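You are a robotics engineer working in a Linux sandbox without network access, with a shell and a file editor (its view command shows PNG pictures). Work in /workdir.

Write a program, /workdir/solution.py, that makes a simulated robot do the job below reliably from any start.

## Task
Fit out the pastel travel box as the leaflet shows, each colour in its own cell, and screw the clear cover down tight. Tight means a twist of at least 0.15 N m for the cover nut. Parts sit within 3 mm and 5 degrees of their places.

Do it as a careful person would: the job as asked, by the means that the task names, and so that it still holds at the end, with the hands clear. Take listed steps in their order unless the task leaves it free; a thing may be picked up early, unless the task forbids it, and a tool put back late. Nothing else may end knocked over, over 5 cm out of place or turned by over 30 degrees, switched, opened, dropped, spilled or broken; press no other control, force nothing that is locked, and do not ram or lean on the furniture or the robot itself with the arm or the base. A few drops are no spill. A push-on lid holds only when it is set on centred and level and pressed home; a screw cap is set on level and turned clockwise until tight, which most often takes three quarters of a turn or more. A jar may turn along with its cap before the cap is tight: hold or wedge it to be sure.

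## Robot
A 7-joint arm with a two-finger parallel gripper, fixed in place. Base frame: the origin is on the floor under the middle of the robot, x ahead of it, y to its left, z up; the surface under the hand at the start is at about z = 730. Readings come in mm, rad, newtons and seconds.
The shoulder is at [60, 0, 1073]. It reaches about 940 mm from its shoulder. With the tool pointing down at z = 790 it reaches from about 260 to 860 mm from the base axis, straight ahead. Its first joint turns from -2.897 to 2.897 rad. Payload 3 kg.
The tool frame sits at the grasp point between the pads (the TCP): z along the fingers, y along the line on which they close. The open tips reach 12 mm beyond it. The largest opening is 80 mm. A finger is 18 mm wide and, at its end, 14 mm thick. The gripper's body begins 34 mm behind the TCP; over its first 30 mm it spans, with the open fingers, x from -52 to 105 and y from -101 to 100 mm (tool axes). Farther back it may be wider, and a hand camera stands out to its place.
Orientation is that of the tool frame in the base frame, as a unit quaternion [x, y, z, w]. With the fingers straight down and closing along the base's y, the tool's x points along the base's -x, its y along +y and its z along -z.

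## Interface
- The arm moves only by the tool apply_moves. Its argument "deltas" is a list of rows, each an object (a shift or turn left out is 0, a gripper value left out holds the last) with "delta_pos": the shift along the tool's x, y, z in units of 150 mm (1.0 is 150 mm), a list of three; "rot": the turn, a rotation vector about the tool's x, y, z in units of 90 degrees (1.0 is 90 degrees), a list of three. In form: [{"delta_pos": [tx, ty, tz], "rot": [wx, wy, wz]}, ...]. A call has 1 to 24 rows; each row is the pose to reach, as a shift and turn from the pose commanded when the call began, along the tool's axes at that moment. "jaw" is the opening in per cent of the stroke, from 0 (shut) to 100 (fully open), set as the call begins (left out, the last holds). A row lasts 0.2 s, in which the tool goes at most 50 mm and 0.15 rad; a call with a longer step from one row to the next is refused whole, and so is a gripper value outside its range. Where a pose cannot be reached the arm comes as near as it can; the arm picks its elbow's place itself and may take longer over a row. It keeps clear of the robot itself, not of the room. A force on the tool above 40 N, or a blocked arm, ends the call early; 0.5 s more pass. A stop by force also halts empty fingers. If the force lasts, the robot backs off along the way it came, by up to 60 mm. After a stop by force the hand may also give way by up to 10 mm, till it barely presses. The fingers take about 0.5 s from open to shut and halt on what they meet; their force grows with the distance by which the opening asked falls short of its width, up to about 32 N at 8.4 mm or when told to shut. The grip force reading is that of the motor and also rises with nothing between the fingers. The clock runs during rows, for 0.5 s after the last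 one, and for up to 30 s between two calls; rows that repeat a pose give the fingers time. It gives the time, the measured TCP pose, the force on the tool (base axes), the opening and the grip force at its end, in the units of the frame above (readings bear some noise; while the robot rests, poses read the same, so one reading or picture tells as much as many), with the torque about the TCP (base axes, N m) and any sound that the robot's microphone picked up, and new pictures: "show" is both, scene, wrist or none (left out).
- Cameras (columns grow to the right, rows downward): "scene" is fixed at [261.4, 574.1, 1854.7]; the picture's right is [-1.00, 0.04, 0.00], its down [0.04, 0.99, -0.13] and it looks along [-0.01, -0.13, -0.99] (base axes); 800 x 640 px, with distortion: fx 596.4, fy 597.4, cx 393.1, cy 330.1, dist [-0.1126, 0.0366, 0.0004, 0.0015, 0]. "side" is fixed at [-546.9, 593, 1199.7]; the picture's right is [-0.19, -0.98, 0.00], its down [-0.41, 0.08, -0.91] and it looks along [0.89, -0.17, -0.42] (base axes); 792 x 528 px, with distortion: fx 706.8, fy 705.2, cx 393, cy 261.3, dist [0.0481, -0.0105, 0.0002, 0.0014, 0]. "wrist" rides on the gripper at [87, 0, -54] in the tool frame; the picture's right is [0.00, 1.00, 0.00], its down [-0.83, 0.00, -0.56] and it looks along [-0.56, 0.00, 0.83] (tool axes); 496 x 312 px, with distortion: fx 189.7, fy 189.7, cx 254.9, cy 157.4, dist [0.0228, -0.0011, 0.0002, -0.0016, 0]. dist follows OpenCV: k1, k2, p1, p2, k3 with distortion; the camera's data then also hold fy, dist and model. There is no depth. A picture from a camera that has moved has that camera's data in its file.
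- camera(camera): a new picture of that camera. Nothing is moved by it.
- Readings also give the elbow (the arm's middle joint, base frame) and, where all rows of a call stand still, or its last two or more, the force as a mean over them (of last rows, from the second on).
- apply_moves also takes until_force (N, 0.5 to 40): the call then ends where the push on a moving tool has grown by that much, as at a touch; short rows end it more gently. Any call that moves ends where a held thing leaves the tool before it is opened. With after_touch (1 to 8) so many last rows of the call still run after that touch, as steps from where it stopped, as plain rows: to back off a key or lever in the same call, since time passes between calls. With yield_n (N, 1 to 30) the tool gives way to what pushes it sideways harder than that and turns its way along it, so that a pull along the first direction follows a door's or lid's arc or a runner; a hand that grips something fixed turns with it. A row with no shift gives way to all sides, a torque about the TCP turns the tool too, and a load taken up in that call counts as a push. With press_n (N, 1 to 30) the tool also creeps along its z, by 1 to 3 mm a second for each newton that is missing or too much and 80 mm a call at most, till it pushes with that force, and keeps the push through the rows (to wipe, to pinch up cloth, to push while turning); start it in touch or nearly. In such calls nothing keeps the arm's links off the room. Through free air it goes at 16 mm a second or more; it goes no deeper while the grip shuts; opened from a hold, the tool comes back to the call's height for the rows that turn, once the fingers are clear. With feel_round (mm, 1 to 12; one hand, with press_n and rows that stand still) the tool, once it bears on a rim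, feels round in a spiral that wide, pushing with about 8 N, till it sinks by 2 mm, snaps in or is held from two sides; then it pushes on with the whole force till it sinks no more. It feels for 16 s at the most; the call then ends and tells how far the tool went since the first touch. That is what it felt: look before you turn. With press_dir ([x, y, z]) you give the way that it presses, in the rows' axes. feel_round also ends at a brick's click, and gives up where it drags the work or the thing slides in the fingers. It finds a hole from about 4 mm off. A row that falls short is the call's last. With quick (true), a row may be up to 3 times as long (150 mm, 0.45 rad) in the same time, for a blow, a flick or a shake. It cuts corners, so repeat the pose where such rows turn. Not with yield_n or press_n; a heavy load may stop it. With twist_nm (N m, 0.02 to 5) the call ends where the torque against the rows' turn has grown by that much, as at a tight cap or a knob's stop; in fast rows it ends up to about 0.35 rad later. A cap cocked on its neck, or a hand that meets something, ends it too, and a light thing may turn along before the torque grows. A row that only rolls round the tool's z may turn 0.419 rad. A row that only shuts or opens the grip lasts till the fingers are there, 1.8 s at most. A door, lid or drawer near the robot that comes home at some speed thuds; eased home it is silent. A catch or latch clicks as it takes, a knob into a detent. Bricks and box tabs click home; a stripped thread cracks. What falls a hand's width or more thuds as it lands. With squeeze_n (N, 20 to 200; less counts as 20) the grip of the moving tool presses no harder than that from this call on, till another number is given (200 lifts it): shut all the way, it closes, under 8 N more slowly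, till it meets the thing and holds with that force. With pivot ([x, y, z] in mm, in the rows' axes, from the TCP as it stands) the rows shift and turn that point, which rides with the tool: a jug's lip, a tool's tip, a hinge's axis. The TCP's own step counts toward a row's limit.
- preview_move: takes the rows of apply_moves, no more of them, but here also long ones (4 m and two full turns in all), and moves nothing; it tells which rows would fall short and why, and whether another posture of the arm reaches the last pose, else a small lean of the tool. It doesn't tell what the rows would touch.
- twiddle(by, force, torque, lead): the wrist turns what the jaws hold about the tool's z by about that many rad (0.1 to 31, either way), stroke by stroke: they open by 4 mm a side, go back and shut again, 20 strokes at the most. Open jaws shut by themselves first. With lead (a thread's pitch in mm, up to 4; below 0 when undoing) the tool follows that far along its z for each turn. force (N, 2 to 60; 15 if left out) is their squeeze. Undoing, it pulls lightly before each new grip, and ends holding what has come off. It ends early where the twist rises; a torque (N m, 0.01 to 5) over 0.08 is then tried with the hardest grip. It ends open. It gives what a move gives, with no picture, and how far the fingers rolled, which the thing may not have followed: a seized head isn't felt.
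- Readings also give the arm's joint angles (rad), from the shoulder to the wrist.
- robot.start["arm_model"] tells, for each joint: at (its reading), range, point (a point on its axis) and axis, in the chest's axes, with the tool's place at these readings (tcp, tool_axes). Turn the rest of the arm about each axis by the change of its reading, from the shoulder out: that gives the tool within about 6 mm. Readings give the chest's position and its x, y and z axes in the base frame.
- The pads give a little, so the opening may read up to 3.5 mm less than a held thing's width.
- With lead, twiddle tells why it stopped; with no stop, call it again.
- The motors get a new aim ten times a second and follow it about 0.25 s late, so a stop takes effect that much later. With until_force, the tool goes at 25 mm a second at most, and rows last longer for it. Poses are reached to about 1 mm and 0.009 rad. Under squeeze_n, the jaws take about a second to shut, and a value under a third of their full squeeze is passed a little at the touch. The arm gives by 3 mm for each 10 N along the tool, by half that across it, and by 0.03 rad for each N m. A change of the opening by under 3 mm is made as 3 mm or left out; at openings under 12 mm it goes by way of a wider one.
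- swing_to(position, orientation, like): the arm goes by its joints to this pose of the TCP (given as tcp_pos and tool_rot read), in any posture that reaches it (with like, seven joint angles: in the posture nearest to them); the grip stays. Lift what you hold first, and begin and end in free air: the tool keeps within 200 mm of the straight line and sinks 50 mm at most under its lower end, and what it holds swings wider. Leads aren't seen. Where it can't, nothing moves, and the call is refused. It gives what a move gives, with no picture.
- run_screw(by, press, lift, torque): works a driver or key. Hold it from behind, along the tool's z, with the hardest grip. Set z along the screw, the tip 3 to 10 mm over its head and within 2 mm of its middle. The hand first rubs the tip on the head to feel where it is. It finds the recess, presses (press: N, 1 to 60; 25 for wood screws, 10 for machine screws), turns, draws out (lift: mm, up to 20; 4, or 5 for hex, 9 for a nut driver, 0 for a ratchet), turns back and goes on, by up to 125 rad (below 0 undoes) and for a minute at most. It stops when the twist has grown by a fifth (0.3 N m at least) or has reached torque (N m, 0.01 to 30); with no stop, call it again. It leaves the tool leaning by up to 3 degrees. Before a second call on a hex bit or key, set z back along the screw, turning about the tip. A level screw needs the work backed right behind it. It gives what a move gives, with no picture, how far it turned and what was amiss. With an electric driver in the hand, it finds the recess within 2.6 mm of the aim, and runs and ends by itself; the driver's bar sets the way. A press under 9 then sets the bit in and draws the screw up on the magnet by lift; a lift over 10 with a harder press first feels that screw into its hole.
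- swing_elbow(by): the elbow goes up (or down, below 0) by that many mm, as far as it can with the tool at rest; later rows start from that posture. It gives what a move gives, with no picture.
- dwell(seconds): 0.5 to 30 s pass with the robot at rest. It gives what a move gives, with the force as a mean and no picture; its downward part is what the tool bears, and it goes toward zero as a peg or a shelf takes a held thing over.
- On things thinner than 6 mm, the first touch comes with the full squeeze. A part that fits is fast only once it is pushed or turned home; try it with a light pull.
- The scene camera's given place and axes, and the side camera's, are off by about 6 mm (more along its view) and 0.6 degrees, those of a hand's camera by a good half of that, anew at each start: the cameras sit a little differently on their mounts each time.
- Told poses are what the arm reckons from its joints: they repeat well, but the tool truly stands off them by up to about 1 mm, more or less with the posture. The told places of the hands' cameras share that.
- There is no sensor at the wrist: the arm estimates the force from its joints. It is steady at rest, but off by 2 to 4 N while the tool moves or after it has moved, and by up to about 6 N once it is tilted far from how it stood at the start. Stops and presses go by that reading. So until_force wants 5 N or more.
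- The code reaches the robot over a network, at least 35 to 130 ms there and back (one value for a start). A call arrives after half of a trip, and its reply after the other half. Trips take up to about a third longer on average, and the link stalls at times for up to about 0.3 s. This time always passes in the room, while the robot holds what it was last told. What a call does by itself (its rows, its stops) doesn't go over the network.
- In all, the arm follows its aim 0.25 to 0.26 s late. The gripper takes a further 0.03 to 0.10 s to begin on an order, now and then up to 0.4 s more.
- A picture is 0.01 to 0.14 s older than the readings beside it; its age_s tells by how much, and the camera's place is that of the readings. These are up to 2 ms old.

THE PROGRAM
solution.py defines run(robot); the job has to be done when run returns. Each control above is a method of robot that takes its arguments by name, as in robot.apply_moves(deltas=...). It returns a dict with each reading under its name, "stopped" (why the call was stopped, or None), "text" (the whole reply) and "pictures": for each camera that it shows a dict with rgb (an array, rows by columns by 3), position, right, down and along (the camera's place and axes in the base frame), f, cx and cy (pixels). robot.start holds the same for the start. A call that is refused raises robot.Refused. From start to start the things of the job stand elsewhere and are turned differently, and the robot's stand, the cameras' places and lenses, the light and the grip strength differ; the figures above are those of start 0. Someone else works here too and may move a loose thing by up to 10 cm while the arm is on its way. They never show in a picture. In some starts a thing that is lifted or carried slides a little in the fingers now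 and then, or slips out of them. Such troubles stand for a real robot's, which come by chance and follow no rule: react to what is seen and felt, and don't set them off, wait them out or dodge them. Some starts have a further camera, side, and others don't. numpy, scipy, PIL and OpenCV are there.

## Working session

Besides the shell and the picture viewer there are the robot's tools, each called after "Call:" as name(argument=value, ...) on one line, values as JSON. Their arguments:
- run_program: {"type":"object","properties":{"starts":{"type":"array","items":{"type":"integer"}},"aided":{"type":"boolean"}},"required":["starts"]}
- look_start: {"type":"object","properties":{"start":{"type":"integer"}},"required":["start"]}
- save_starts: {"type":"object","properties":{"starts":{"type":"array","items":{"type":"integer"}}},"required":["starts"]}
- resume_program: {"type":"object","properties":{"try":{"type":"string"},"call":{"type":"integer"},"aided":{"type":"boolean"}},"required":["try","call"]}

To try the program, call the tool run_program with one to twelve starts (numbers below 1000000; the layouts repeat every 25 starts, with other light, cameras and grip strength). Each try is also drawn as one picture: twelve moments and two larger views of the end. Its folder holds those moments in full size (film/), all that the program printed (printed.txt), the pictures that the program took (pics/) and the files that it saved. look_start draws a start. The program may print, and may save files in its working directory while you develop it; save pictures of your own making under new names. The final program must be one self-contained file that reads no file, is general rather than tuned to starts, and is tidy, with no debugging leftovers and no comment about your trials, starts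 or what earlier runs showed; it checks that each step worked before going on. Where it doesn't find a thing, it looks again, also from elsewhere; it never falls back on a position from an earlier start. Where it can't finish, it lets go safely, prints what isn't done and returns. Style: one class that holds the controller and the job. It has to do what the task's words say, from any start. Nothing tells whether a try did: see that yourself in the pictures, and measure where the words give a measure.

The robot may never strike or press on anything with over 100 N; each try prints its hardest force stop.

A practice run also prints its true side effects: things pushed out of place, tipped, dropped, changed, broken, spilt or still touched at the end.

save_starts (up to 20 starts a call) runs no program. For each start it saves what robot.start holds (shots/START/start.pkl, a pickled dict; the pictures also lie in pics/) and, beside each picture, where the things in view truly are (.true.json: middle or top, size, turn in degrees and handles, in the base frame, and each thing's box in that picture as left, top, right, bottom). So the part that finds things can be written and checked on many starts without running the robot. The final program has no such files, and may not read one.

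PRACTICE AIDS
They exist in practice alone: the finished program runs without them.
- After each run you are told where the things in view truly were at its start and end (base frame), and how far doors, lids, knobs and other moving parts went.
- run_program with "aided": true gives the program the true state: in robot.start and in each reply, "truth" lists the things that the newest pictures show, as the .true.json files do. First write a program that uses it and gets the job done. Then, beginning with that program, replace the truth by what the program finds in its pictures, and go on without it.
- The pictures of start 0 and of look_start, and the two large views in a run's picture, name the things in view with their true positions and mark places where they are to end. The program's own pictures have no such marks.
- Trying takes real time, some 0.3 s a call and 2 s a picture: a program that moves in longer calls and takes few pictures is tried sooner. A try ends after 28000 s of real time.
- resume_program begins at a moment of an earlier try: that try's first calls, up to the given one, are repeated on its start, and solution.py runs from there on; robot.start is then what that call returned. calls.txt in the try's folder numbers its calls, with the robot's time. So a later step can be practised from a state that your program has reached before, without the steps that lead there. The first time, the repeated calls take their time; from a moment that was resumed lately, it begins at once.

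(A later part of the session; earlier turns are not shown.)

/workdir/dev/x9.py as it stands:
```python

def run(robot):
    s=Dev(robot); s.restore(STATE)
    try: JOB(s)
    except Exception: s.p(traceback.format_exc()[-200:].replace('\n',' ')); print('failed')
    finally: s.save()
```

```bash
cd /workdir && cat src/a_geometry.py src/b_constants.py src/c_motion.py
```

```text
"""Fit out the pastel travel box and screw its clear cover down.

Lengths are in mm and angles in degrees. Poses are 4 x 4 matrices in the base frame.
The box's own frame has its origin under the middle of the body, x along it and the handle at -y.
The bench's frame lies on the middle of the mat, with the leaflet at +y.
A solid is a pair of a pose and half sizes.
"""
from itertools import product
from types import SimpleNamespace

import cv2
import numpy as np
from numpy.linalg import inv, norm
from scipy.ndimage import maximum_filter
from scipy.optimize import linear_sum_assignment
from scipy.spatial.transform import Rotation

UP = np.array([0.0, 0.0, 1.0])
CORNERS = np.array(list(product((-1, 1), repeat=3)), float)
CELL = 2  # mm per pixel of a plan


def shift(x=0.0, y=0.0, z=0.0):
    pose = np.eye(4)
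    pose[:3, 3] = x, y, z
    return pose


def spin(vector):
    """The pose that turns by a rotation vector given in degrees."""
    pose = np.eye(4)
    pose[:3, :3] = cv2.Rodrigues(np.radians(np.asarray(vector, float)))[0]
    return pose


def turn(axis, angle):
    return spin(np.eye(3)["xyz".index(axis)] * angle)


def nudge(step):
    return shift(*step[:3]) @ spin(step[3:6])


def rotation_of(pose):
    return Rotation.from_matrix(pose[:3, :3]).as_rotvec(degrees=True)


def is_small(change, distance, angle):
    return norm(change[:3, 3]) < distance and norm(rotation_of(change)) < angle


def carry(pose, points):
    return np.asarray(points, float) @ pose[:3, :3].T + pose[:3, 3]


def unit(vectors):
    return vectors / (norm(vectors, axis=-1, keepdims=True) + 1e-12)


def wrap(angle, period=360):
    return (angle + period / 2) % period - period / 2


def azimuth(vector):
    return np.degrees(np.arctan2(vector[1], vector[0]))


def angle_between(a, b):
    return np.degrees(np.arctan2(norm(np.cross(a, b)), np.dot(a, b)))


def swing(a, b):
    """The shortest rotation vector that takes direction a to direction b."""
    return unit(np.cross(a, b)) * angle_between(a, b)


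def uprighting(pose):
    """The quarter turns about a pose's x that bring its z nearest to upright."""
    return turn("x", 90 * round(np.arctan2(-pose[2, 1], pose[2, 2]) / (np.pi / 2)))


def likeliest(fits):
    """Of pairs of a pose and its quality, the best."""
    return max(fits, key=lambda fit: fit[1])


def block(xs, ys, zs, pose=np.eye(4)):
    bounds = np.array([xs, ys, zs], float)
    return pose @ shift(*bounds.mean(1)), np.ptp(bounds, axis=1) / 2


def moved(pose, solids):
    return [(pose @ place, half) for place, half in solids]


def gaps(first, second):
    """For each pair of solids, their widest separation along any axis; below 0 they overlap."""
    (pose_a, half_a), (pose_b, half_b) = ([np.array(column) for column in zip(*s)] for s in (first, second))
    axes_a, axes_b = np.broadcast_arrays(pose_a[:, None, :3, :3].swapaxes(2, 3),
                                         pose_b[None, :, :3, :3].swapaxes(2, 3))
    crossed = np.cross(axes_a[:, :, :, None], axes_b[:, :, None]).reshape(len(first), len(second), 9, 3)
    axes = np.concatenate([axes_a, axes_b, unit(crossed + 1e-6 * UP)], 2)
    apart = abs(axes @ (pose_a[:, None, :3, 3:] - pose_b[None, :, :3, 3:]))
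    apart -= abs(axes @ axes_a.swapaxes(2, 3)) @ half_a[:, None, :, None]
    apart -= abs(axes @ axes_b.swapaxes(2, 3)) @ half_b[None, :, :, None]
    return apart.max((2, 3))


def hidden(eye, points, solids):
    """Which points lie behind or inside one of the solids, seen from the eye."""
    blocked = np.zeros(points.shape[:-1], bool)
    for pose, half in solids:
        origin = (eye - pose[:3, 3]) @ pose[:3, :3]
        slope = 1 / ((points - eye) @ pose[:3, :3] + 1e-9)
        middle, extent = -origin * slope, (half - 0.3) * abs(slope)
        enter, leave = (middle - extent).max(-1), (middle + extent).min(-1)
        blocked |= (enter < leave) & (enter < 1) & (leave > 0)
    return blocked


def taps(image, yaw, xs, ys):
    """Copies of a plan, each shifted to bring one point of a turned grid onto the origin."""
    points = np.rint(carry(turn("z", yaw), [(x, y, 0) for x in xs for y in ys])[:, :2] / CELL).astype(int)
    rim = abs(points).max()
    padded, (height, width) = np.pad(image, rim), image.shape
    return np.array([padded[y:y + height, x:x + width] for x, y in points + rim])


def rectangle(half_x, half_y):
    return [(half_x, -half_y), (half_x, half_y), (-half_x, half_y), (-half_x, -half_y)]


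def circle(radius, sides=24):
    angles = np.arange(sides) * 2 * np.pi / sides
    return radius * np.c_[np.cos(angles), np.sin(angles)]


def prism(outline, low, high, cap, pose=np.eye(4)):
    """Samples along the convex edges of a prism with an anticlockwise outline.

    Each holds a point, the edge's direction, the vectors across its two faces and their normals.
    Short edges are sampled more densely, so that they count too.
    """
    def steps(length):
        count = max(1, round(np.sqrt(length * 2.5) - 1))
        return (np.arange(count) + 0.5) / count * length

    corners, rise, samples = np.c_[outline, np.zeros(len(outline))], UP * (high - low), []
    for before, here, after in zip(np.roll(corners, 1, 0), corners, np.roll(corners, -1, 0)):
        arriving, leaving = unit(here - before), unit(after - here)
        out = np.cross(leaving, UP)
        for step in steps(norm(after - here)):
            samples.append([here + leaving * step + UP * high, leaving, -out * cap, -rise, UP, out])
            samples.append([here + leaving * step + UP * low, leaving, -out * cap, rise, -UP, out])
        if np.cross(arriving, leaving)[2] > 0:
            samples += [[here + UP * (low + step), UP, before - here, after - here, np.cross(arriving, UP), out]
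                        for step in steps(high - low)]
    samples = np.array(samples) @ pose[:3, :3].T
    samples[:, 0] += pose[:3, 3]
    return samples


def marking(outline, pose):
    """Samples along the border of a flat shape."""
    samples = prism(outline, 0, 0, 100, pose)
    samples = samples[samples[:, 4] @ pose[:3, 2] > 0.5]
    samples[:, 5] = -samples[:, 4]
    return samples


def notched(half_x, half_y, places, depth):
    """One long side of an outline, from -x to +x, with notches 5 mm wide."""
    side = [(-half_x, half_y)]
    for x in places:
        side += [(x - 2.5, half_y), (x - 2.5, half_y + depth), (x + 2.5, half_y + depth), (x + 2.5, half_y)]
    return side + [(half_x, half_y)]


def outward(limit, step):
    return [0] + [sign * value for value in range(step, limit + 1, step) for sign in (1, -1)]


def holding(top, depths, sides, offsets=(0,), rolls=(0,), pitch=30):
    """The ways to pinch a thing from above, each with its cost, the plainest first.

    A side is a yaw, the width across it and a cost. The first depth and offset are the best.
    """
    return sorted((cost + 0.4 * (depths[0] - depth) + 0.02 * abs(offset - offsets[0]) + 0.06 * np.hypot(roll, tilt),
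                   yaw, width, offset, top - depth, roll, tilt)
                  for depth, (yaw, width, cost), offset, roll, tilt
                  in product(depths, sides, offsets, rolls, outward(pitch, 10)))


DOWN = turn("x", 180)
TIP = 12
ATTEMPTS = 8
TABLE_Z, MAT_X, MAT_STEP = 730, 420, 8.3
FLOOR, RIM, STUD_X, PITCH = 9, 30, 144, 1
SHORT_SLOTS, LONG_SLOTS = (-64, 0, 64), (19, -19)
# In the leaflet's order; log ratios of red to green, of green to blue, and of brightness to the ground's.
SHADES = dict(yellow=(0.12, 1.3, 0.55), orange=(0.55, 0.96, 0.55), red=(1.21, 0.04, 0.42), pink=(0.39, -0.21, 0.55),
              green=(-0.7, 0.79, 0.2), teal=(-1.27, -0.04, 0.18), blue=(-0.52, -0.75, 0.3), purple=(0.55, -0.9, 0.2),
              white=(0, -0.03, 0.55), grey=(0, -0.09, 0.08), brown=(0.37, 0.27, -0.1), black=(0, -0.1, -0.8))

WARM, BRIGHT = np.array([1.0, 0.0, -1.0]), np.ones(3)
WELL = notched(126, 55, SHORT_SLOTS, 5) + [(y, -x) for x, y in notched(55, 126, (-19, 19), 5)[1:-1]]
WELL += [(-x, -y) for x, y in WELL]
BOX = SimpleNamespace(
    tone=WARM,
    edges=np.concatenate([prism(rectangle(160, 67), 0, RIM, 12), prism(WELL, FLOOR, RIM, 12)]),
    solids=[block((-160, 160), (-67, 67), (0, FLOOR)),
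            block((-160, 160), (55, 67), (0, RIM)), block((-160, 160), (-67, -55), (0, RIM)),
            block((126, 160), (-67, 67), (0, RIM)), block((-160, -126), (-67, 67), (0, RIM)),
            block((141, 147), (-3, 3), (RIM, 50)), block((-147, -141), (-3, 3), (RIM, 50)),
            block((-52, 52), (-88, -67), (8, 22))])
BOARD = shift(-21, 152.4, 6) @ turn("x", 60) @ shift(0, 150, 0)
LEAFLET = SimpleNamespace(
    tone=BRIGHT,
    edges=marking(rectangle(211.5, 150), BOARD),
    solids=[block((-212, 212), (-152, 152), (-6, 0), BOARD), block((-170, 130), (163, 323), (0, 12))])
MAT = SimpleNamespace(
    tone=None,
    edges=prism(rectangle(MAT_X, 275), -MAT_STEP, 0, 100, shift(y=75)),
    solids=[block((-MAT_X - 2, MAT_X + 2), (-200, 350), (-50, 0)), block((-900, 900), (-400, 600), (-50, -MAT_STEP))])
HOLDERS = [block((x - 7, x + 7), (y - 11, y + 11), (0, 6))
           for x, y in [*product((-246, -155, -94, -3, 59, 150), [118]), *product((-101, 101), (-119, -155))]]

# entry: how far over its place a part is clear of the box; slack: how high it may stop and still be in.
DIVIDER = dict(tone=WARM, hue=(0.135, 0.24), levels=[9], rise=4, symmetry=180, entry=29, slack=2.5, lean=22, opening=14)
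FACES = [(0, 4, 0), (180, 4, 0)]
SHORT = SimpleNamespace(
    name="short divider", half=np.array([59, 2, 8]), yaw_step=4, **DIVIDER,
    rests=[turn("y", pitch) @ turn("x", roll) for pitch, roll in product(outward(14, 14), outward(90, 45))],
    holds=holding(8, (9, 7, 5, 3), FACES, outward(50, 10) + [55, -55], outward(27, 3)),
    edges=prism([(-59, -8), (59, -8)] + notched(59, 8, (-19, 19), -8)[::-1], -2, 2, 16, turn("x", 90)))
LONG = SimpleNamespace(
    name="long divider", half=np.array([130, 2, 8]), yaw_step=2, **DIVIDER,
    rests=[turn("x", roll) for roll in outward(90, 45)],
    holds=holding(8, (9, 7, 5), FACES, (46, 38, 30, 20, 0, -30, 80, -80), outward(27, 3), 20),
    edges=prism(notched(130, -8, SHORT_SLOTS, 8) + [(130, 8), (-130, 8)], -2, 2, 16, turn("x", 90)))
for _kind, _offsets in ((SHORT, outward(50, 10)), (LONG, outward(120, 20))):
    _kind.flat_holds = holding(2, (5, 3), [(0, 16, 0), (180, 16, 0)], _offsets, outward(9, 3))
PASTEL = SimpleNamespace(
    name="pastel", half=np.array([25, 9.5, 9.5]), tone=None, levels=[17, 9], rise=8, yaw_step=10,
    rests=[turn("x", 22), turn("x", -22), turn("y", 12), turn("y", -12)], symmetry=180, entry=30, lean=22, opening=28,
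    holds=holding(9.5, (7, 5, 3), [(0, 19, 0), (180, 19, 0), (90, 50, 1), (270, 50, 1)], outward(8, 8), outward(12, 6)),
    edges=prism(rectangle(22.3, 6.8), -6.8, 6.8, 18), rounding=2.7)
BOSS = prism(circle(7.7, 20), -7.3, -2.5, 10)
NUT = SimpleNamespace(
    name="nut", half=np.array([12.2, 12.2, 7]), tone=None, hue=(0.2, 0.8), levels=[9], rise=4, yaw_step=180,
    rests=[turn("z", yaw) @ turn("y", tilt) for yaw, tilt in product(range(0, 360, 45), (55, 85))],
    symmetry=30, entry=24, slack=9, lean=12, opening=36,
    holds=sorted((0.7 * (5.4 - depth) + 0.1 * abs(side) + np.interp(abs(pitch), (0, 135, 150), (0, 8.1, 17)), yaw, 24.5,
                  *carry(shift(z=1.6) @ turn("y", -pitch), (side, 0, -depth))[[0, 2]], 0, pitch)
                 for depth, side, yaw, pitch
                 in product((5.4, 3.2, 1), outward(4, 2), range(0, 360, 10), outward(130, 10) + [135, -135, 150, -150])),
    edges=np.concatenate([prism(circle(12.1), -2.5, 6.5, 20), marking(circle(3.4, 12), shift(z=6.5)),
                          BOSS[BOSS[:, 0, 2] < -2.6], marking(circle(3.4, 12), shift(z=-7.3))]),
    core=[block((-10.5, 10.5), (-4.5, 4.5), (-2.3, 6.3), turn("z", yaw)) for yaw in range(0, 180, 45)])
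KNOB = prism(circle(10.4), 11, 21.8, 20)
COVER = SimpleNamespace(
    name="cover", half=np.array([160, 67, 2]), tone=None, levels=[4], rise=2, yaw_step=2,
    rests=[], symmetry=180, entry=28, slack=2.5, lean=12, opening=36,
    holds=holding(22, [15], [(yaw, 21, abs(yaw % 180 - 82) / 20) for yaw in range(7, 360, 15)], pitch=20),
    edges=np.concatenate([KNOB[KNOB[:, 0, 2] > 11.1]] + [marking(circle(radius, 14), shift(x, 0, 2))
                                                        for x in (-STUD_X, STUD_X) for radius in (3.3, 7)]))
DIVIDERS, SMALL, KINDS = (SHORT, LONG), (PASTEL, NUT), (LONG, SHORT, COVER, PASTEL, NUT)
for _kind in KINDS:
    _kind.solids = [(np.eye(4), _kind.half)] + [block((-11, 11), (-11, 11), (2, 24))] * (_kind is COVER)


def leaflet_steps():
    """The parts in the leaflet's order, each with its place in the box."""
    steps = [(SHORT, None, shift(x, 0, FLOOR + 8) @ turn("z", 90)) for x in SHORT_SLOTS]
    steps += [(LONG, None, shift(0, y, FLOOR + 8)) for y in LONG_SLOTS]
    steps += [(PASTEL, colour, shift(x, y, FLOOR + 9.5))
              for colour, (y, x) in zip(SHADES, product((38, 0, -38), (-96, -32, 32, 96)))]
    steps += [(COVER, None, shift(z=RIM + 2))] + [(NUT, None, shift(x, 0, RIM + 11)) for x in (STUD_X, -STUD_X)]
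    return [SimpleNamespace(kind=kind, colour=colour, name=f"{colour or ''} {kind.name}".strip(), place=place, done=False)
            for kind, colour, place in steps]


def stands_on_edge(part):
    return part.kind in DIVIDERS and abs(part.pose[2, 2]) > 0.7


def lies_flat(part):
    return part.kind in DIVIDERS and not stands_on_edge(part)


class Trouble(Exception):
    """A step did not work."""


class BoxFitter:
    """Drives the arm, finds the parts with the cameras and does the job."""

    def __init__(self, robot):
        self.robot = robot
        chest = shift(*robot.start["chest position"])
        chest[:3, :3] = np.transpose(robot.start["chest axes"])
        self.shoulder = carry(chest, robot.start["arm_model"]["point"][1])
        self.random = np.random.default_rng(0)
        self.lens, self.white = np.eye(4), np.ones(3)
        self.box = self.bench = None
        self.steps, self.parts, self.failed_grasps = leaflet_steps(), [], []
        self.held = self.grip = self.dropped = None
        self.note(robot.start)
        self.aim = self.tool.copy()

    # ---- the arm ----

    def note(self, reply):
        self.tool = shift(*reply["tcp_pos"])
        self.tool[:3, :3] = Rotation.from_quat(reply["tool_rot"]).as_matrix()
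        self.width, self.force = reply["width"], np.array(reply["ft_force"])
        self.joints = np.array(reply["joint angles"])
        return reply

    def stands_at(self, pose, distance, angle):
        return is_small(inv(pose) @ self.tool, distance, angle)

    def follow(self, path, **options):
        """Run through the poses; tell why the arm stopped early, if it did."""
        for first in range(0, len(path), 24):
            rows = path[first:first + 24]
            steps = [inv(self.aim) @ pose for pose in rows]
            deltas = [{"delta_pos": list(step[:3, 3] / 150), "rot": list(rotation_of(step) / 90)} for step in steps]
            stopped = self.note(self.robot.apply_moves(deltas=deltas, **options))["stopped"]
            if stopped or not self.stands_at(rows[-1], 8, 4):
                line = [a + (b - a) * t for a, b in zip([self.aim] + rows, rows) for t in np.linspace(0, 1, 41)]
                self.aim = min(line, key=lambda pose: norm((pose - self.tool) * (20, 20, 20, 1)))
                self.aim[:3, :3] = Rotation.from_matrix(self.aim[:3, :3]).as_matrix()
                if not self.stands_at(self.aim, 3, 2):
                    self.aim = self.tool.copy()
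                return stopped or "the arm fell short"
            self.aim = rows[-1]
        return None

    def attitude(self, pose):
        """The tool's lean, its bearing from the shoulder, and its heading within the wrist's range."""
        lean = swing(-UP, pose[:3, 2])
        bearing = azimuth(pose[:3, 3] - self.shoulder)
        return lean, bearing, (azimuth((spin(-lean) @ pose)[:3, 0]) - bearing - 45) % 360 + 45

    def line(self, start, end, step=40):
        """Rows along a straight line that turn the wrist the way round that it can go."""
        (lean_a, bearing_a, heading_a), (lean_b, bearing_b, heading_b) = self.attitude(start), self.attitude(end)
        yaw = heading_b - heading_a + wrap(bearing_b - bearing_a)
        way = end[:3, 3] - start[:3, 3]
        count = int(max(norm(way) / step, np.hypot(abs(yaw) * 1.05, norm(lean_b - lean_a) * 1.2) / 7.5)) + 1
        return [shift(*(start[:3, 3] + way * t)) @ spin(lean_a + (lean_b - lean_a) * t)
                @ turn("z", bearing_a + heading_a + yaw * t) @ DOWN for t in np.arange(1, count + 1) / count]

    def move(self, goal, step=40, **options):
        return self.follow(self.line(self.aim, goal, step), **options)

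    def set_jaws(self, opening):
        """Work the fingers; a stop by force halts them, so they are told again."""
        for _ in range(3):
            if not self.follow([self.aim] * 2, jaw=opening / 0.8):
                return

    def reaches(self, pose):
        wrist = pose[:3, 3] - 207 * pose[:3, 2] - self.shoulder
        stretch = np.hypot(wrist @ pose[:3, 2], norm(wrist @ pose[:3, :2]) - 88)
        return stretch < 700 and norm((pose[:3, 3] - self.shoulder)[:2]) > 270 and 72 < self.attitude(pose)[2] < 378

    def strain(self, pose):
        """How much too far the fingers point away from the robot, which stretches its wrist."""
        return max(0, pose[:2, 2] @ unit((pose[:3, 3] - self.shoulder)[:2]) - 0.3)

    def hand(self, opening):
        """The solids of the hand in the tool's frame: finger tips, finger roots, body, camera, wrist."""
        inner = opening / 2
        fingers = [block((-9, 9), (side * inner, side * (inner + thickness)), span)
                   for thickness, span in ((14, (-12, 12)), (26, (-36, -12))) for side in (1, -1)]
        return fingers + [block((-19, 19), (-94, 94), (-60, -34)), block((-24, 24), (-101, 101), (-66, -41)),
                          block((-30, 30), (-98, 98), (-100, -66)), block((-52, 0), (-17, 17), (-85, -39)),
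                          block((20, 106), (-15, 15), (-110, -40)), block((-55, 55), (-55, 55), (-290, -100))]

    def tip_height(self, pose, opening):
        """How far over the mat the lowest corner of the fingers is."""
        corners = [carry(finger, CORNERS * half) for finger, half in moved(pose, self.hand(opening)[:2])]
        return np.min(corners, (0, 1))[2] - self.bench[2, 3]

    def contents(self):
        """The solids of the box and of the parts fitted so far, in the box's frame."""
        return BOX.solids + [solid for step in self.steps if step.done for solid in moved(step.place, step.kind.solids)]

    def fixtures(self):
        return moved(self.bench, LEAFLET.solids) + moved(self.box, self.contents())

    def loose_parts(self, spared=None):
        return [part for part in self.parts if part is not self.held and part is not spared]

    def scenery(self, spared=None):
        """All that can hide a thing."""
        return self.fixtures() + [solid for part in self.loose_parts(spared) for solid in moved(part.pose, part.kind.solids)]

    def obstacles(self, spared=None):
        return self.scenery(spared) + moved(self.bench, MAT.solids + HOLDERS)

    def room(self, poses, opening, obstacles):
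        """The empty hand's least gap to the obstacles; that of its body counts for less than that of the tips."""
        hand = self.hand(opening)
        least = np.min([gaps(moved(pose, hand), obstacles).min(1) for pose in poses], 0)
        return min(least[:2].min(), least[2:].min() - 1.5)

    def clearance(self, poses, opening, obstacles):
        """The least gap between the hand, with what it holds, and the obstacles."""
        hand = self.hand(opening) + (moved(self.grip, self.held.kind.solids) if self.held else [])
        return min(gaps(moved(pose, hand), obstacles).min() for pose in poses)

    def travel(self, goal, opening=None):
        """Go to a pose in free air: directly, or else higher up and along the lane in front of the leaflet."""
        def lifted(pose, height, lane=np.inf):
            x, y, z = carry(inv(self.bench), pose[:3, 3])
            return shift(*(self.bench[:3, :3] @ [0, min(y, lane) - y, max(z, height) - z])) @ pose

        routes = [[]] + [[lifted(self.aim, z), lifted(goal, z)] for z in (75, 110)]
        routes += [[lifted(self.aim, z, 130), lifted(self.aim, z, y), lifted(goal, z, y), lifted(goal, z, 130)]
                   for z, y in ((110, 50), (110, -10), (170, -50))]
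        obstacles, width = self.obstacles(), self.width if opening is None else opening
        wanted = min(14, self.clearance([self.aim, goal], width, obstacles) - 1)
        best, widest = None, -np.inf
        for route in routes:
            stops = [self.aim] + route + [goal]
            path = [row for a, b in zip(stops, stops[1:]) for row in self.line(a, b)]
            gap = self.clearance(path, width, obstacles)
            if gap > widest:
                best, widest = path, gap
            if gap >= wanted:
                break
        if widest < min(0, self.clearance([self.aim], width, obstacles) - 1):
            raise Trouble("there is no free way for the hand")
        stopped = self.follow(best + [goal], **({} if opening is None else {"jaw": opening / 0.8}))
        if stopped:
            raise Trouble(f"the way was cut short ({stopped})")
        self.settle(goal)

    def swing_to(self, pose, joints):
        """Go to a pose by the joints, in the posture nearest to the given angles."""
        try:
            self.note(self.robot.swing_to(position=list(pose[:3, 3]), like=list(joints),
                                          orientation=list(Rotation.from_matrix(pose[:3, :3]).as_quat())))
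        except self.robot.Refused:
            self.aim = self.tool.copy()

    def settle(self, goal):
        """Keep the elbow up, and the arm's aim where the tool is."""
        if abs(self.joints[2]) > 0.5:
            self.note(self.robot.swing_elbow(by=200))
        if not self.stands_at(goal, 1.1, 0.55):
            self.swing_to(goal, self.joints)

    def unwind(self):
        """Where work near the base has wound the shoulder round, turn it back with the hand high up."""
        if abs(self.joints[2]) > 1.2:
            self.move(shift(z=TABLE_Z + 350 - self.aim[2, 3]) @ self.aim)
            self.swing_to(self.aim, [np.radians(self.attitude(self.aim)[1]), 0, 0, *self.joints[3:]])

    def rise(self, height):
        """Go straight up, then turn the wrist away from the end of its range."""
        self.follow([shift(z=z) @ self.aim for z in np.linspace(0, height, int(height / 15) + 2)[1:]])
        roll = np.degrees(np.clip(self.joints[6], -2.6, 1) - self.joints[6])
        if roll:
            self.follow([self.aim @ turn("z", roll * t / 10) for t in range(1, 11)])
```

```bash
cd /workdir && cat dev/creep.py dev/te.py dev/rs2.sh dev/mk.sh dev/log.py; diff -r src /tmp/src_072 && echo same
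```

```text
def meas(s,tag):
    for _ in range(2): s.watch_box(lambda: s.vantage(s.box[:3,3],-90,170))
    T=s.robot.camera(camera='wrist')['truth']; s.calls+=1
    P=np.array([carry(inv(s.box),t['centre']) for t in T if 'pastel'==t['name'][-6:]]); e=np.c_[wrap(P[:,0]-32,64),wrap(P[:,1],38)]
    s.p('M %-22s'%tag,len(P),'mean %.2f %.2f'%tuple(e.mean(0)),'left %.2f right %.2f'%(e[P[:,0]<0,0].mean(),e[P[:,0]>0,0].mean()),s.loc(s.box))
def over(s,step,height,way=1):
    bearing = s.attitude(s.box @ step.place @ DOWN)[1]
    return shift(*carry(s.box @ step.place, UP * height)) @ turn("z", bearing + 220 + 135 * way) @ DOWN
def shut(s,mode):
    t=s.time
    if mode=='squeeze': s.follow([s.aim]*2,jaw=0,squeeze_n=40)
    elif mode=='soft': s.follow([s.aim]*2,jaw=0,squeeze_n=20); s.follow([s.aim]*2,jaw=0,squeeze_n=200)
    elif mode=='staged': s.set_jaws(26.5); s.set_jaws(22.5); s.set_jaws(0)
    else: s.follow([s.aim]*2,jaw=0,squeeze_n=200)
    s.p('shut',mode,round(s.time-t,1),s.width,s.reply['gripper_force'])
def strokes(s,step,n,way,proud,mode):
    s.watch_box(lambda: over(s,step,50), 4, NUT.opening)
    s.travel(over(s,step,30,way)); s.move(over(s,step,proud+8.5,way),5,until_force=8)
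    for _ in range(n):
        shut(s,mode); s.follow([s.aim @ turn("z", 15 * way*k) for k in range(1,19)]); s.follow([s.aim]*2,jaw=45,squeeze_n=200)
        back = [s.aim @ turn("z", -way * angle) for angle in np.linspace(22.5, 270, 12)]
        s.follow(back + [back[-1] @ shift(z=0.75 * PITCH * way)])
    proud=(s.aim - s.box @ step.place)[2, 3] - 8.5; s.release(NUT.opening); return proud
def creep(s,modes):
    s.aim=s.tool.copy(); meas(s,'start'); st=s.steps[18]
    s.bring(st,s.choose(st)); meas(s,'nut on'); p=strokes(s,st,1,1,5.5,'normal'); meas(s,'first')
    for mode in modes:
        for way in (1,-1): p=strokes(s,st,5,way,p,mode); meas(s,'%s %d %.1f'%(mode,way,p))
# te.py: lines "start: dividers (3 short, 2 long) ; pastels" as x y pairs -> pastel errors in the dividers' frame
import sys,numpy as np
for l in sys.stdin:
    if ':' not in l: continue
    n,r=l.split(':'); d,p=(np.array(s.split(),float).reshape(-1,2) for s in r.split(';'))
    c=d.mean(0); ex=p[3]-p[0]+p[7]-p[4]; ex/=np.linalg.norm(ex); s=d[:3]-c; a=s[np.argmax(s@ex)]-s[np.argmin(s@ex)]
    ex=ex+a/np.linalg.norm(a)*.5; ex/=np.linalg.norm(ex); ey=np.array([-ex[1],ex[0]])
    e=np.c_[(p-c)@ex,(p-c)@ey]-[(x,y) for y in (38,0,-38) for x in (-96,-32,32,96)][:len(p)]
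    print(n,'max %.1f'%np.linalg.norm(e,axis=1).max(),' '.join('%.1f,%.1f'%tuple(v) for v in e))
#!/bin/bash
# rs2.sh run index 'python' extra files
cd /workdir; python dev/st.py $1 $2 > /tmp/state.py; printf 'def JOB(s):\n    %s\n' "$3" >> /tmp/state.py; dev/mk.sh dev/log.py "${@:4}" /tmp/state.py dev/x9.py; python -c "import solution"
#!/bin/bash
# mk.sh [dev files...] : builds main.py from src and solution.py = main + dev files
cd /workdir; cat src/*.py > main.py; cat main.py "$@" > solution.py


import pickle, time, traceback
np.set_printoptions(precision=1,suppress=True,linewidth=200)
class Dev(BoxFitter):
    def __init__(s,robot):
        s.log=[]; s.tag=''; s.t0=time.time(); s.time=0; s.calls=0; s.dbg=open('dbg.txt','w',buffering=1); s.states=[]; s.depth=0; super().__init__(robot); s.calls=0
    def p(s,*a): print(f'{s.calls:4d} {s.time:6.1f}',' '*s.depth,*a,file=s.dbg)
    def note(s,r):
        s.time=r['time_s']; s.reply=r; s.calls+=1; super().note(r); getattr(s,'ws',[]).append(s.width)
        snd=[l for l in r['text'].split('\n') if 'sound' in l.lower()]
        if s.bench is not None and (r['stopped'] or snd or 'strokes' in r): s.p('STOP' if r['stopped'] else 'note',s.inb(s.tool),'F',s.box[:3,:3].T@s.force,'w',s.width,(r['stopped'] or '')[:90],snd or '',r.get('fingers rolled',''))
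        return r
    def look(s,camera='wrist'):
        o=s.robot.camera(camera=camera); s.calls+=1; p=o['pictures'][camera]; v=s.view_of(p,camera=='wrist'); v.n=len(s.log)
        s.log.append(dict(p,tool=s.tool,width=s.width,cam=camera,tag=s.tag,truth=o.get('truth'),time=s.time,box=s.box,grip=s.grip,held=s.held and s.held.kind.name,done=[t.done for t in s.steps])); return v
    def fmt(s,L): return f"[{L[0,3]:.1f} {L[1,3]:.1f} {L[2,3]:.1f} | {azimuth(L[:3,0]):.1f} p{np.degrees(np.arcsin(np.clip(L[2,0],-1,1))):.1f} r{np.degrees(np.arctan2(L[2,1],abs(L[2,2]))):.1f}{' v'*int(L[2,2]<0)}]"
    def loc(s,T): return s.fmt(inv(s.bench)@T)
    def inb(s,T): return s.fmt(inv(s.box)@T)
    def save(s):
        pickle.dump(dict(log=s.log,box=s.box,bench=s.bench,lens=s.lens,white=s.white,start={k:v for k,v in s.robot.start.items() if k!='pictures'}),open('log.pkl','wb'))
    def snap(s):
        s.states.append(dict(call=s.calls,box=s.box,bench=s.bench,lens=s.lens,white=s.white,aim=s.aim,done=[t.done for t in s.steps],parts=[(p.kind.name,p.colour,p.pose,p.quality) for p in s.parts]))
        pickle.dump(s.states,open('states.pkl','wb'))
    def fit(s,kind,pose,views,*a,**k):
        r=super().fit(kind,pose,views,*a,**k); s.q0=getattr(s,'q',0); s.q=r[1]; return r
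    def settle(s,g):
        e=inv(g)@s.tool; c=s.calls; super().settle(g)
        if s.calls>c and (norm(e[:3,3])>2 or abs(s.joints[2])>.6): s.p('settle',s.loc(g),e[:3,3],rotation_of(e),s.joints)
    def find_box(s):
        super().find_box(); s.p('box',s.loc(s.box),'lens',s.lens[:3,3],rotation_of(s.lens))
    def push(s,a,way,*o):
        s.p('push',s.loc(a),s.bench[:3,:3].T@way); r=super().push(a,way,*o); s.p('pushed',round(r,1)); return r
    def survey(s,*a):
        s.tag='survey'; super().survey(*a); s.p('survey',len(s.parts),'to pic',len(s.log)-1)
        for p in s.parts: s.p('   ',p.colour or p.kind.name,round(p.quality,2),s.loc(p.pose))
    def plan_grasp(s,*a):
        t=time.time(); g=super().plan_grasp(*a); s.gt=time.time()-t
        if g: s.g=g
        elif len(a)<3: s.p('no grasp',s.loc(a[0].pose),round(s.gt,1))
        return g
    def drag(s,a,*b):
        s.p('drag',s.loc(a),'->',s.loc(b[-1])); return super().drag(a,*b)
    def locate(s,part,views):
        try: super().locate(part,views)
        finally: s.p('locate',[v.n for v in views],part.colour or '',s.loc(part.pose),round(part.quality,2))
    def take(s,part,place):
        s.tag='take'
        try: return super().take(part,place)
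        finally:
            if hasattr(s,'g'): s.p('take',s.loc(s.g.tool),f'gap {s.g.gap:.1f} cost {s.g.cost:.1f} direct {s.g.direct} t {s.gt:.1f} w {s.width}',s.fmt(s.grip) if s.held else '')
    def fit_box(s,pose,view,spread):
        p,q=super().fit_box(pose,view,spread); s.p('box',[view.n],s.fmt(inv(s.box)@p),round(s.q0,2),round(s.q,2),'LOW'*int(q<.3)); return p,q
    def measure_grip(s,view,*a):
        r=super().measure_grip(view,*a); s.p('grip',view.n,s.fmt(s.grip),round(s.q0,2),round(s.q,2),round(r,1)); return r
    def present(s,step):
        s.tag='present'; g=super().present(step); s.p('goal',s.inb(g),'off',s.fmt(inv(g)@s.tool)); return g
    def wrench(s,w):
        s.ws=[]; a=s.inb(s.tool); j=s.joints[6]; r=super().wrench(w); s.p('wrench',r,a,*s.ws,'j7',round(j,1),round(s.joints[6],1),'F',s.force); return r
    def press(s,*a):
        r=super().press(*a); s.p('proud',round(r,1)); return r
    def deviation(s,step):
        s.tag='inspect'; r=np.eye(4)
        try: r=super().deviation(step); return r
        finally: s.p('inspect',len(s.log)-1,s.fmt(r),round(s.q,2),step.colour or '')
    def spot_in_cell(s,*a):
        r=super().spot_in_cell(*a); s.q=r[0]; return r
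    def follow(s,path,**o):
        r=super().follow(path,**o)
        if r=='the arm fell short': s.p('SHORT',s.loc(path[-1]),'at',s.loc(s.tool),s.joints,[l for l in s.reply['text'].split('\n') if 'row' in l][:2])
        return r
    def restore(s,S):
        s.box,s.bench,s.lens,s.white,s.aim=(np.array(S[k]) for k in ('box','bench','lens','white','aim'))
        for t,d in zip(s.steps,S['done']): t.done=d
        s.parts=[SimpleNamespace(kind=[k for k in KINDS if k.name==n][0],colour=c,pose=np.array(p),quality=q) for n,c,p,q in S['parts']]
    def unwind(s):
        j=s.joints; super().unwind()
        if abs(j[2])>1.2: s.p('UNWIND',j,s.joints)
    def set_down(s,pose):
        s.p('set down',s.loc(pose)); super().set_down(pose)
    def install(s,step):
        s.snap(); s.p('==',s.steps.index(step) if False else [t is step for t in s.steps].index(True),step.colour or step.kind.name,f'real {time.time()-s.t0:.0f}'); s.depth=2
        try: super().install(step)
        except Trouble as t: s.p('TROUBLE',t); raise
        finally: s.depth=0
    def regain_box(s):
        b=s.box; super().regain_box(); s.p('regain',len(s.log)-1,s.fmt(inv(b)@s.box))
    def let_go(s):
        s.p('== recover'); s.tag='recover'
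        try: super().let_go()
        except Trouble as t: s.p('TROUBLE',t); raise
def run(robot):
    s=Dev(robot)
    try: s.work()
    except Exception: s.p(traceback.format_exc()); raise
    finally: s.save(); print('done',sum(t.done for t in s.steps),'real',round(time.time()-s.t0))
same
```

```bash
cd /workdir && cat src/d_vision.py src/e_box.py
```

```text
    # ---- the cameras ----

    def view_of(self, picture, on_hand):
        pose = shift(*picture["position"])
        axes = np.column_stack([picture["right"], picture["down"], picture["along"]])
        pose[:3, :3] = Rotation.from_matrix(axes).as_matrix()
        return SimpleNamespace(
            image=cv2.GaussianBlur(picture["rgb"].astype(np.float32), (0, 0), 0.6), pose=pose, tool=self.tool,
            focal=np.array([picture["f"], picture.get("fy", picture["f"])]), on_hand=on_hand,
            centre=np.array([picture["cx"], picture["cy"]]), distortion=picture.get("dist", [0] * 5),
            fingers=moved(self.tool, [(pose, half + 1) for pose, half in self.hand(self.width)[:4]]) * on_hand)

    def look(self, camera="wrist"):
        return self.view_of(self.robot.camera(camera=camera)["pictures"][camera], camera == "wrist")

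    def eye(self, view):
        return view.pose @ self.lens if view.on_hand else view.pose

    @staticmethod
    def project(view, points):
        """Pixels of points given in the camera's frame."""
        x, y = (np.clip(points[..., k] / np.maximum(points[..., 2], 1), -2, 2) for k in (0, 1))
        k1, k2, p1, p2, k3 = view.distortion
        r = np.minimum(x * x + y * y, 3)
        gain = 1 + r * (k1 + r * (k2 + r * k3))
        return view.centre + view.focal * np.stack([x * gain + 2 * p1 * x * y + p2 * (r + 2 * x * x),
                                                    y * gain + p1 * (r + 2 * y * y) + 2 * p2 * x * y], -1)

    def sight(self, view, points, solids=()):
        """The pixels of points, and which of them the view shows."""
        eye = self.eye(view)
        pixels = self.project(view, carry(inv(eye), points))
        inside = ((pixels > 2) & (pixels < np.array(view.image.shape[1::-1]) - 3)).all(-1)
        opaque = [solid for solid in solids if solid[1] is not COVER.half]
        inside[inside] = ~hidden(eye[:3, 3], points[inside], view.fingers + opaque)
        return pixels, inside

    @staticmethod
    def sample(view, pixels):
        return cv2.remap(view.image, pixels.astype(np.float32), None, cv2.INTER_LINEAR, None, cv2.BORDER_REPLICATE)

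    def plan_view(self, view, plane, xs, ys, solids=()):
        """The picture redrawn on a plane, and where that is valid."""
        x, y = np.meshgrid(xs, ys)
        pixels, valid = self.sight(view, carry(plane, np.dstack([x, y, 0 * x])), solids)
        return self.sample(view, pixels), valid

    def colours(self, views, plane, half):
        """The colours that the views show on a patch of a plane."""
        shown = [self.plan_view(view, plane, *(np.linspace(-h, h, 9) for h in half)) for view in views]
        return np.concatenate([image[valid] for image, valid in shown] + [np.full((1, 3), 100)])

    def probe(self, kind, pose, view, solids, spread, radius):
        """Search a view across each visible edge of a model.

        For every sample it gives how its pixel moves with the unknowns, and a table of the nearest
        edge in the picture, and of that edge's strength, for each quarter pixel of such a move.
        """
        eye = self.eye(view)
        edges, camera = kind.edges, inv(eye) @ pose
        exposure = np.einsum("nfk,nk->nf", edges[:, 4:], inv(camera)[:3, 3] - edges[:, 0])
        facing = exposure > 0
        outline, sharp = facing.sum(1) == 1, (edges[:, 4] * edges[:, 5]).sum(1) < 0.5
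        bulge = np.einsum("nf,nfk->nk", np.where(outline[:, None], abs(exposure[:, ::-1]), 1), edges[:, 4:])
        points = edges[:, 0] + getattr(kind, "rounding", 0) * unit(bulge)
        pixels, seen = self.sight(view, carry(pose, points), [*solids, *moved(pose, getattr(kind, "core", []))])
        ends = self.project(view, carry(camera, points[:, None] + edges[:, 1:4])) - pixels[:, None]
        along = unit(ends[:, 0])
        across = along[:, ::-1] * [-1, 1]
        widths = np.einsum("nfk,nk->nf", ends[:, 1:], across) * facing
        seen &= (outline | facing.all(1) & sharp) & ~(facing & (abs(widths) < 2.2)).any(1) | outline & ~sharp & seen
        if seen.sum() < 4:
            return None
        points, pixels, along, across = points[seen], pixels[seen], along[seen], across[seen]
        inward = np.sign(widths.sum(1))[seen] * outline[seen]

        slopes = []
        for k in np.flatnonzero(spread):
            step = np.eye(12)[k] * spread[k] / 100
            change = self.project(view, carry(inv(nudge(step[6:])) @ camera @ nudge(step), points)) - pixels
            slopes.append(100 * (change * across).sum(1))

        offsets = np.arange(-4 * radius - 3, 4 * radius + 4) / 4
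        lines = pixels[:, None] + offsets[:, None] * across[:, None]
        profile = sum(self.sample(view, lines + k * along[:, None]) for k in (-1, 0, 1)) / 3
        rise = cv2.GaussianBlur(profile[:, 6:] - profile[:, :-6], (7, 1), 1.5)
        grey = rise.mean(2)
        contrast = np.sqrt(grey ** 2 + 3 * ((rise - grey[..., None]) ** 2).sum(2))
        strength = contrast / (contrast + 0.08 * (profile[:, 3:-3].mean(2) + 30))
        if kind.tone is not None:
            strength *= np.where(inward[:, None] * (rise @ kind.tone) < 0, 0.4, 1)
        peaks = (contrast == maximum_filter(contrast, (1, 7))) & (strength > 0.25)
        peaks[:, [0, -1]] = False
        index = np.arange(peaks.shape[1])
        before = np.maximum.accumulate(np.where(peaks, index, -999), 1)
        after = np.minimum.accumulate(np.where(peaks, index, 999)[:, ::-1], 1)[:, ::-1]
        nearest = np.where(index - before < after - index, before, after)
        return np.transpose(slopes), nearest / 4 - radius, np.take_along_axis(strength, nearest.clip(0, index[-1]), 1)

    def fit(self, kind, pose, views, spread, solids=(), starts=150, lens=(0,) * 6):
        """Move a model till its edges lie on those in the views; give its pose and how well they agree.

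        The spread tells how far off the pose may be along and about its own axes. With a spread for
        the lens, the hand camera's mounting is corrected along with it.
        """
        spread = np.r_[spread, lens].astype(float)
        free = spread > 0
        origin, mount, found, quality = pose, self.lens, np.zeros(free.sum()), 0
        nearest = min(norm(self.eye(view)[:3, 3] - pose[:3, 3]) / view.focal[0] for view in views)
        size = norm(kind.edges[:, 0], axis=1).max()
        wide = int(np.clip(2 * (spread[:3].max() + size * np.radians(spread[3:].max())) / nearest, 5, 40))
        for radius, count in ((wide, starts), (6, starts // 4), (4, 1)):
            probes = [p for view in views if (p := self.probe(kind, pose, view, solids, spread, radius))]
            if not probes:
                return origin, 0
            slopes, targets, strengths = (np.concatenate(column) for column in zip(*probes))
            squares = (slopes[:, :, None] * slopes[:, None]).reshape(len(slopes), -1)
            steps = self.random.normal(size=(max(count, 1), len(found))) * radius / wide
            steps[0] = 0
            for blur in (3, 2, 2, 1.4, 1, 1, 0.7, 0.7):
                moves = steps @ slopes.T
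                cells = np.arange(len(slopes)), np.clip((moves + radius) * 4 + 0.5, 0, 8 * radius).astype(int)
                misses = targets[cells] - moves
                weights = strengths[cells] * np.exp(-0.5 * (misses / blur) ** 2)
                normal = (weights @ squares).reshape(len(steps), len(found), -1) + 2 * np.eye(len(found))
                pull = (weights * misses) @ slopes - 2 * (found + steps)
                steps += np.linalg.solve(normal, pull[..., None])[..., 0]
            best = np.argmax(weights.mean(1) - 0.004 * ((found + steps) ** 2).sum(1))
            found, quality = found + steps[best], weights[best].mean()
            step = np.zeros(12)
            step[free] = found * spread[free]
            pose, self.lens = origin @ nudge(step), mount @ nudge(step[6:])
        return pose, quality

    # ---- the box and the leaflet ----

    def spot_box(self, view):
        """The best match in a view for a brown frame, round a pale floor while it is empty: its score and pose."""
        cell = 5
        xs, ys = np.arange(-600, 1100, cell), np.arange(-1100, 1100, cell)
        ground = TABLE_Z + MAT_STEP if self.bench is None else self.bench[2, 3]
        image, valid = self.plan_view(view, shift(z=ground + RIM - 3), xs, ys)
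        logs = np.log(image / self.white + 15)
        warmth, light = logs @ WARM, logs.mean(2)
        x, y = np.meshgrid(*[np.arange(-40, 41) * cell] * 2)
        best = (-np.inf, None)
        for yaw in range(0, 180, 5):
            u, v = abs(carry(turn("z", -yaw), np.dstack([x, y, 0 * x])).transpose(2, 0, 1)[:2])
            well, body, margin = (u < 124) & (v < 52), (u < 160) & (v < 68), (u < 180) & (v < 88)
            cues = ([(warmth.clip(0.05, 0.35), margin & ~well, body)] if self.steps[0].done
                    else [(warmth, margin, body & ~well), (light, body, well)])
            score = 0
            for channel, area, mark in cues:
                pattern, area = area * (mark - mark[area].mean()) / mark[area].std() / area.sum(), area / area.sum()
                mean, square, match = (cv2.filter2D(a.astype(np.float32), -1, k) for a, k in
                                       ((channel, area), (channel ** 2, area), (channel, pattern)))
                score = score + match / np.sqrt(np.maximum(square - mean ** 2, 0) + 0.01) / len(cues)
            score *= cv2.filter2D(valid.astype(np.float32), -1, body / body.sum()) > 0.8
            row, column = np.unravel_index(score.argmax(), score.shape)
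            if score.max() > best[0]:
                best = (score.max(), shift(xs[column], ys[row], ground) @ turn("z", yaw))
        return best

    def find_box(self):
        """Find the box and the leaflet, and calibrate the hand camera on the box."""
        for angle in (0, 20, -40, 60, -80):
            self.move(shift(z=max(0, 1100 - self.aim[2, 3]) if angle else 0) @ self.aim, jaw=100)
            self.move(turn("z", angle) @ self.aim)
            score, pose = max((self.spot_box(self.look(name)) for name in ("scene", "wrist")), key=lambda s: s[0])
            if score < 0.5:
                continue
            if pose[:3, 1] @ (pose[:3, 3] - self.shoulder) < 0:
                pose = pose @ turn("z", 180)
            self.box = self.bench = pose
            if self.calibrate():
                return
        raise Trouble("the box is not to be seen")

    def calibrate(self):
        self.travel(self.bench @ shift(0, -30, 200) @ turn("z", -90) @ DOWN)
        views = [self.look()]
        score, pose = self.spot_box(views[0])
        if score < 0.5:
            return False
        pose = pose @ turn("z", 180 * (pose[:3, 0] @ self.bench[:3, 0] < 0))
        self.box, _ = self.fit(BOX, pose, views, (8, 8, 3, 0, 0, 3), moved(pose, BOX.solids), 400)
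        self.bench, _ = self.fit(LEAFLET, self.box, views, (15, 15, 0, 0, 0, 3), starts=400)
        for x, y, yaw, pitch, roll in ((0, 0, -90, 20, 0), (0, 0, -90, 0, 18), (0, 0, -90, 0, -18),
                                       (-40, -10, -45, 10, 0), (-60, 0, 0, 10, 0), (0, 20, -90, -15, 0),
                                       (40, -10, -135, 10, 0), (60, 0, -175, 10, 0), (0, 0, -90, 0, 0)):
            goal = self.box @ shift(x, y, 115) @ turn("z", yaw) @ DOWN @ spin((roll, pitch, 0))
            if self.reaches(goal):
                self.travel(goal)
                views.append(self.look())
        self.box, _ = self.fit(BOX, self.box, views, (3, 3, 3, 0, 0, 1), self.fixtures(), 60, (2, 2, 4, 0.4, 0.4, 0.4))
        self.box[2, 3] = self.feel_height(self.box @ shift(z=FLOOR) @ turn("z", -90) @ DOWN) - FLOOR
        self.box, quality = self.fit(BOX, self.box, views, (1, 1, 0, 0, 0, 0.3), self.fixtures(), 20,
                                     (1.5, 1.5, 1.5, 0.3, 0.3, 0.3))
        self.bench[2, 3] = self.box[2, 3]
        self.bench, _ = self.fit(LEAFLET, self.bench, views, (3, 3, 0, 0, 0, 1), moved(self.box, BOX.solids))
        floor = np.median(self.colours(views, self.box @ shift(z=FLOOR), (110, 35)), 0)
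        self.white = floor / floor.mean()
        if self.handle_showing(self.box @ turn("z", 180), views) > self.handle_showing(self.box, views) + 0.2:
            self.box = self.box @ turn("z", 180)
        return quality > 0.5

    def handle_showing(self, pose, views):
        """How much brass is seen where the handle belongs."""
        return np.median(np.log(self.colours(views, pose @ shift(0, -83, 16), (35, 3)) + 15) @ WARM)

    def feel_height(self, spot):
        """Touch a level surface with the shut fingers and give its height."""
        self.travel(spot @ shift(z=-45), opening=0)
        self.move(spot @ shift(z=-22))
        if not self.move(spot, 2, until_force=5):
            raise Trouble("there is no surface where one was seen")
        self.follow([self.aim @ shift(z=1.5)] * 2)
        height = self.tool[2, 3] - 12
        self.move(spot @ shift(z=-70))
        self.set_jaws(80)
        return height

    def fit_box(self, pose, view, spread):
        """Fit the box with its dividers near a pose; the edges have to agree both along it and across it."""
        edges = [marking(rectangle(step.kind.half[0] - 5, 2), step.place @ shift(z=8))
                 for step in self.steps if step.done and step.kind in DIVIDERS]
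        x, y, z = abs(BOX.edges[:, 0]).T
        edges = np.concatenate(edges + [BOX.edges[(x > 159) | (y > 66) | (z == RIM)]]) if edges else BOX.edges
        solids = moved(pose, self.contents())
        solids += moved(self.tool @ self.grip, self.held.kind.solids) if self.held else []
        whole, across = (SimpleNamespace(tone=WARM, edges=e) for e in (edges, edges[abs(edges[:, 1, 0]) < 0.5]))
        pose, quality = self.fit(whole, pose, [view], (spread, spread, 0, 0, 0, spread / 2), solids, 40 * spread)
        return pose, min(quality, self.fit(across, pose, [view], (0.3, 0.3, 0, 0, 0, 0), solids, 1)[1])

    def watch_box(self, stand, spread=3, opening=None):
        """Look from a pose that depends on the box and correct the box's pose, searching for it if it is gone."""
        for again in (False, True):
            if again:
                self.regain_box()
            self.travel(stand(), opening)
            view = self.look()
            pose, quality = self.fit_box(self.box, view, spread)
            if quality > 0.3:
                self.box = pose
                break
        return view

    def regain_box(self):
        """Look for the box from above, where it was and round about."""
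        for yaw, height in ((-90, 260), (0, 300), (-150, 330)):
            self.travel(self.vantage(self.box[:3, 3], yaw, height))
            view = self.look()
            spotted = self.spot_box(view)[1]
            spotted = spotted @ turn("z", 180 * (spotted[:3, 0] @ self.box[:3, 0] < 0))
            pose, quality = likeliest(self.fit_box(guess, view, 6) for guess in (self.box, spotted))
            if quality > 0.35:
                self.box = pose
                return
        raise Trouble("the box is not to be seen")

    def vantage(self, target, yaw, height):
        """A tool pose from which the hand camera looks down on a point, as steeply as can be."""
        obstacles = self.obstacles()
        for raised, turned, pitch in product((0, 50, 110), outward(180, 30), (20, 10, 0, -12, -25)):
            pose = self.bench @ turn("z", yaw + turned) @ DOWN @ turn("y", pitch)
            gaze = pose[:3, :3] @ [-0.375, 0, 0.927]
            pose[:3, 3] = target + gaze * (height + raised) / gaze[2] - pose[:3, :3] @ [87, 0, -54]
            if self.reaches(pose) and self.clearance([pose], self.width, obstacles) > 20:
                return pose
        raise Trouble("there is no place to look from")
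```

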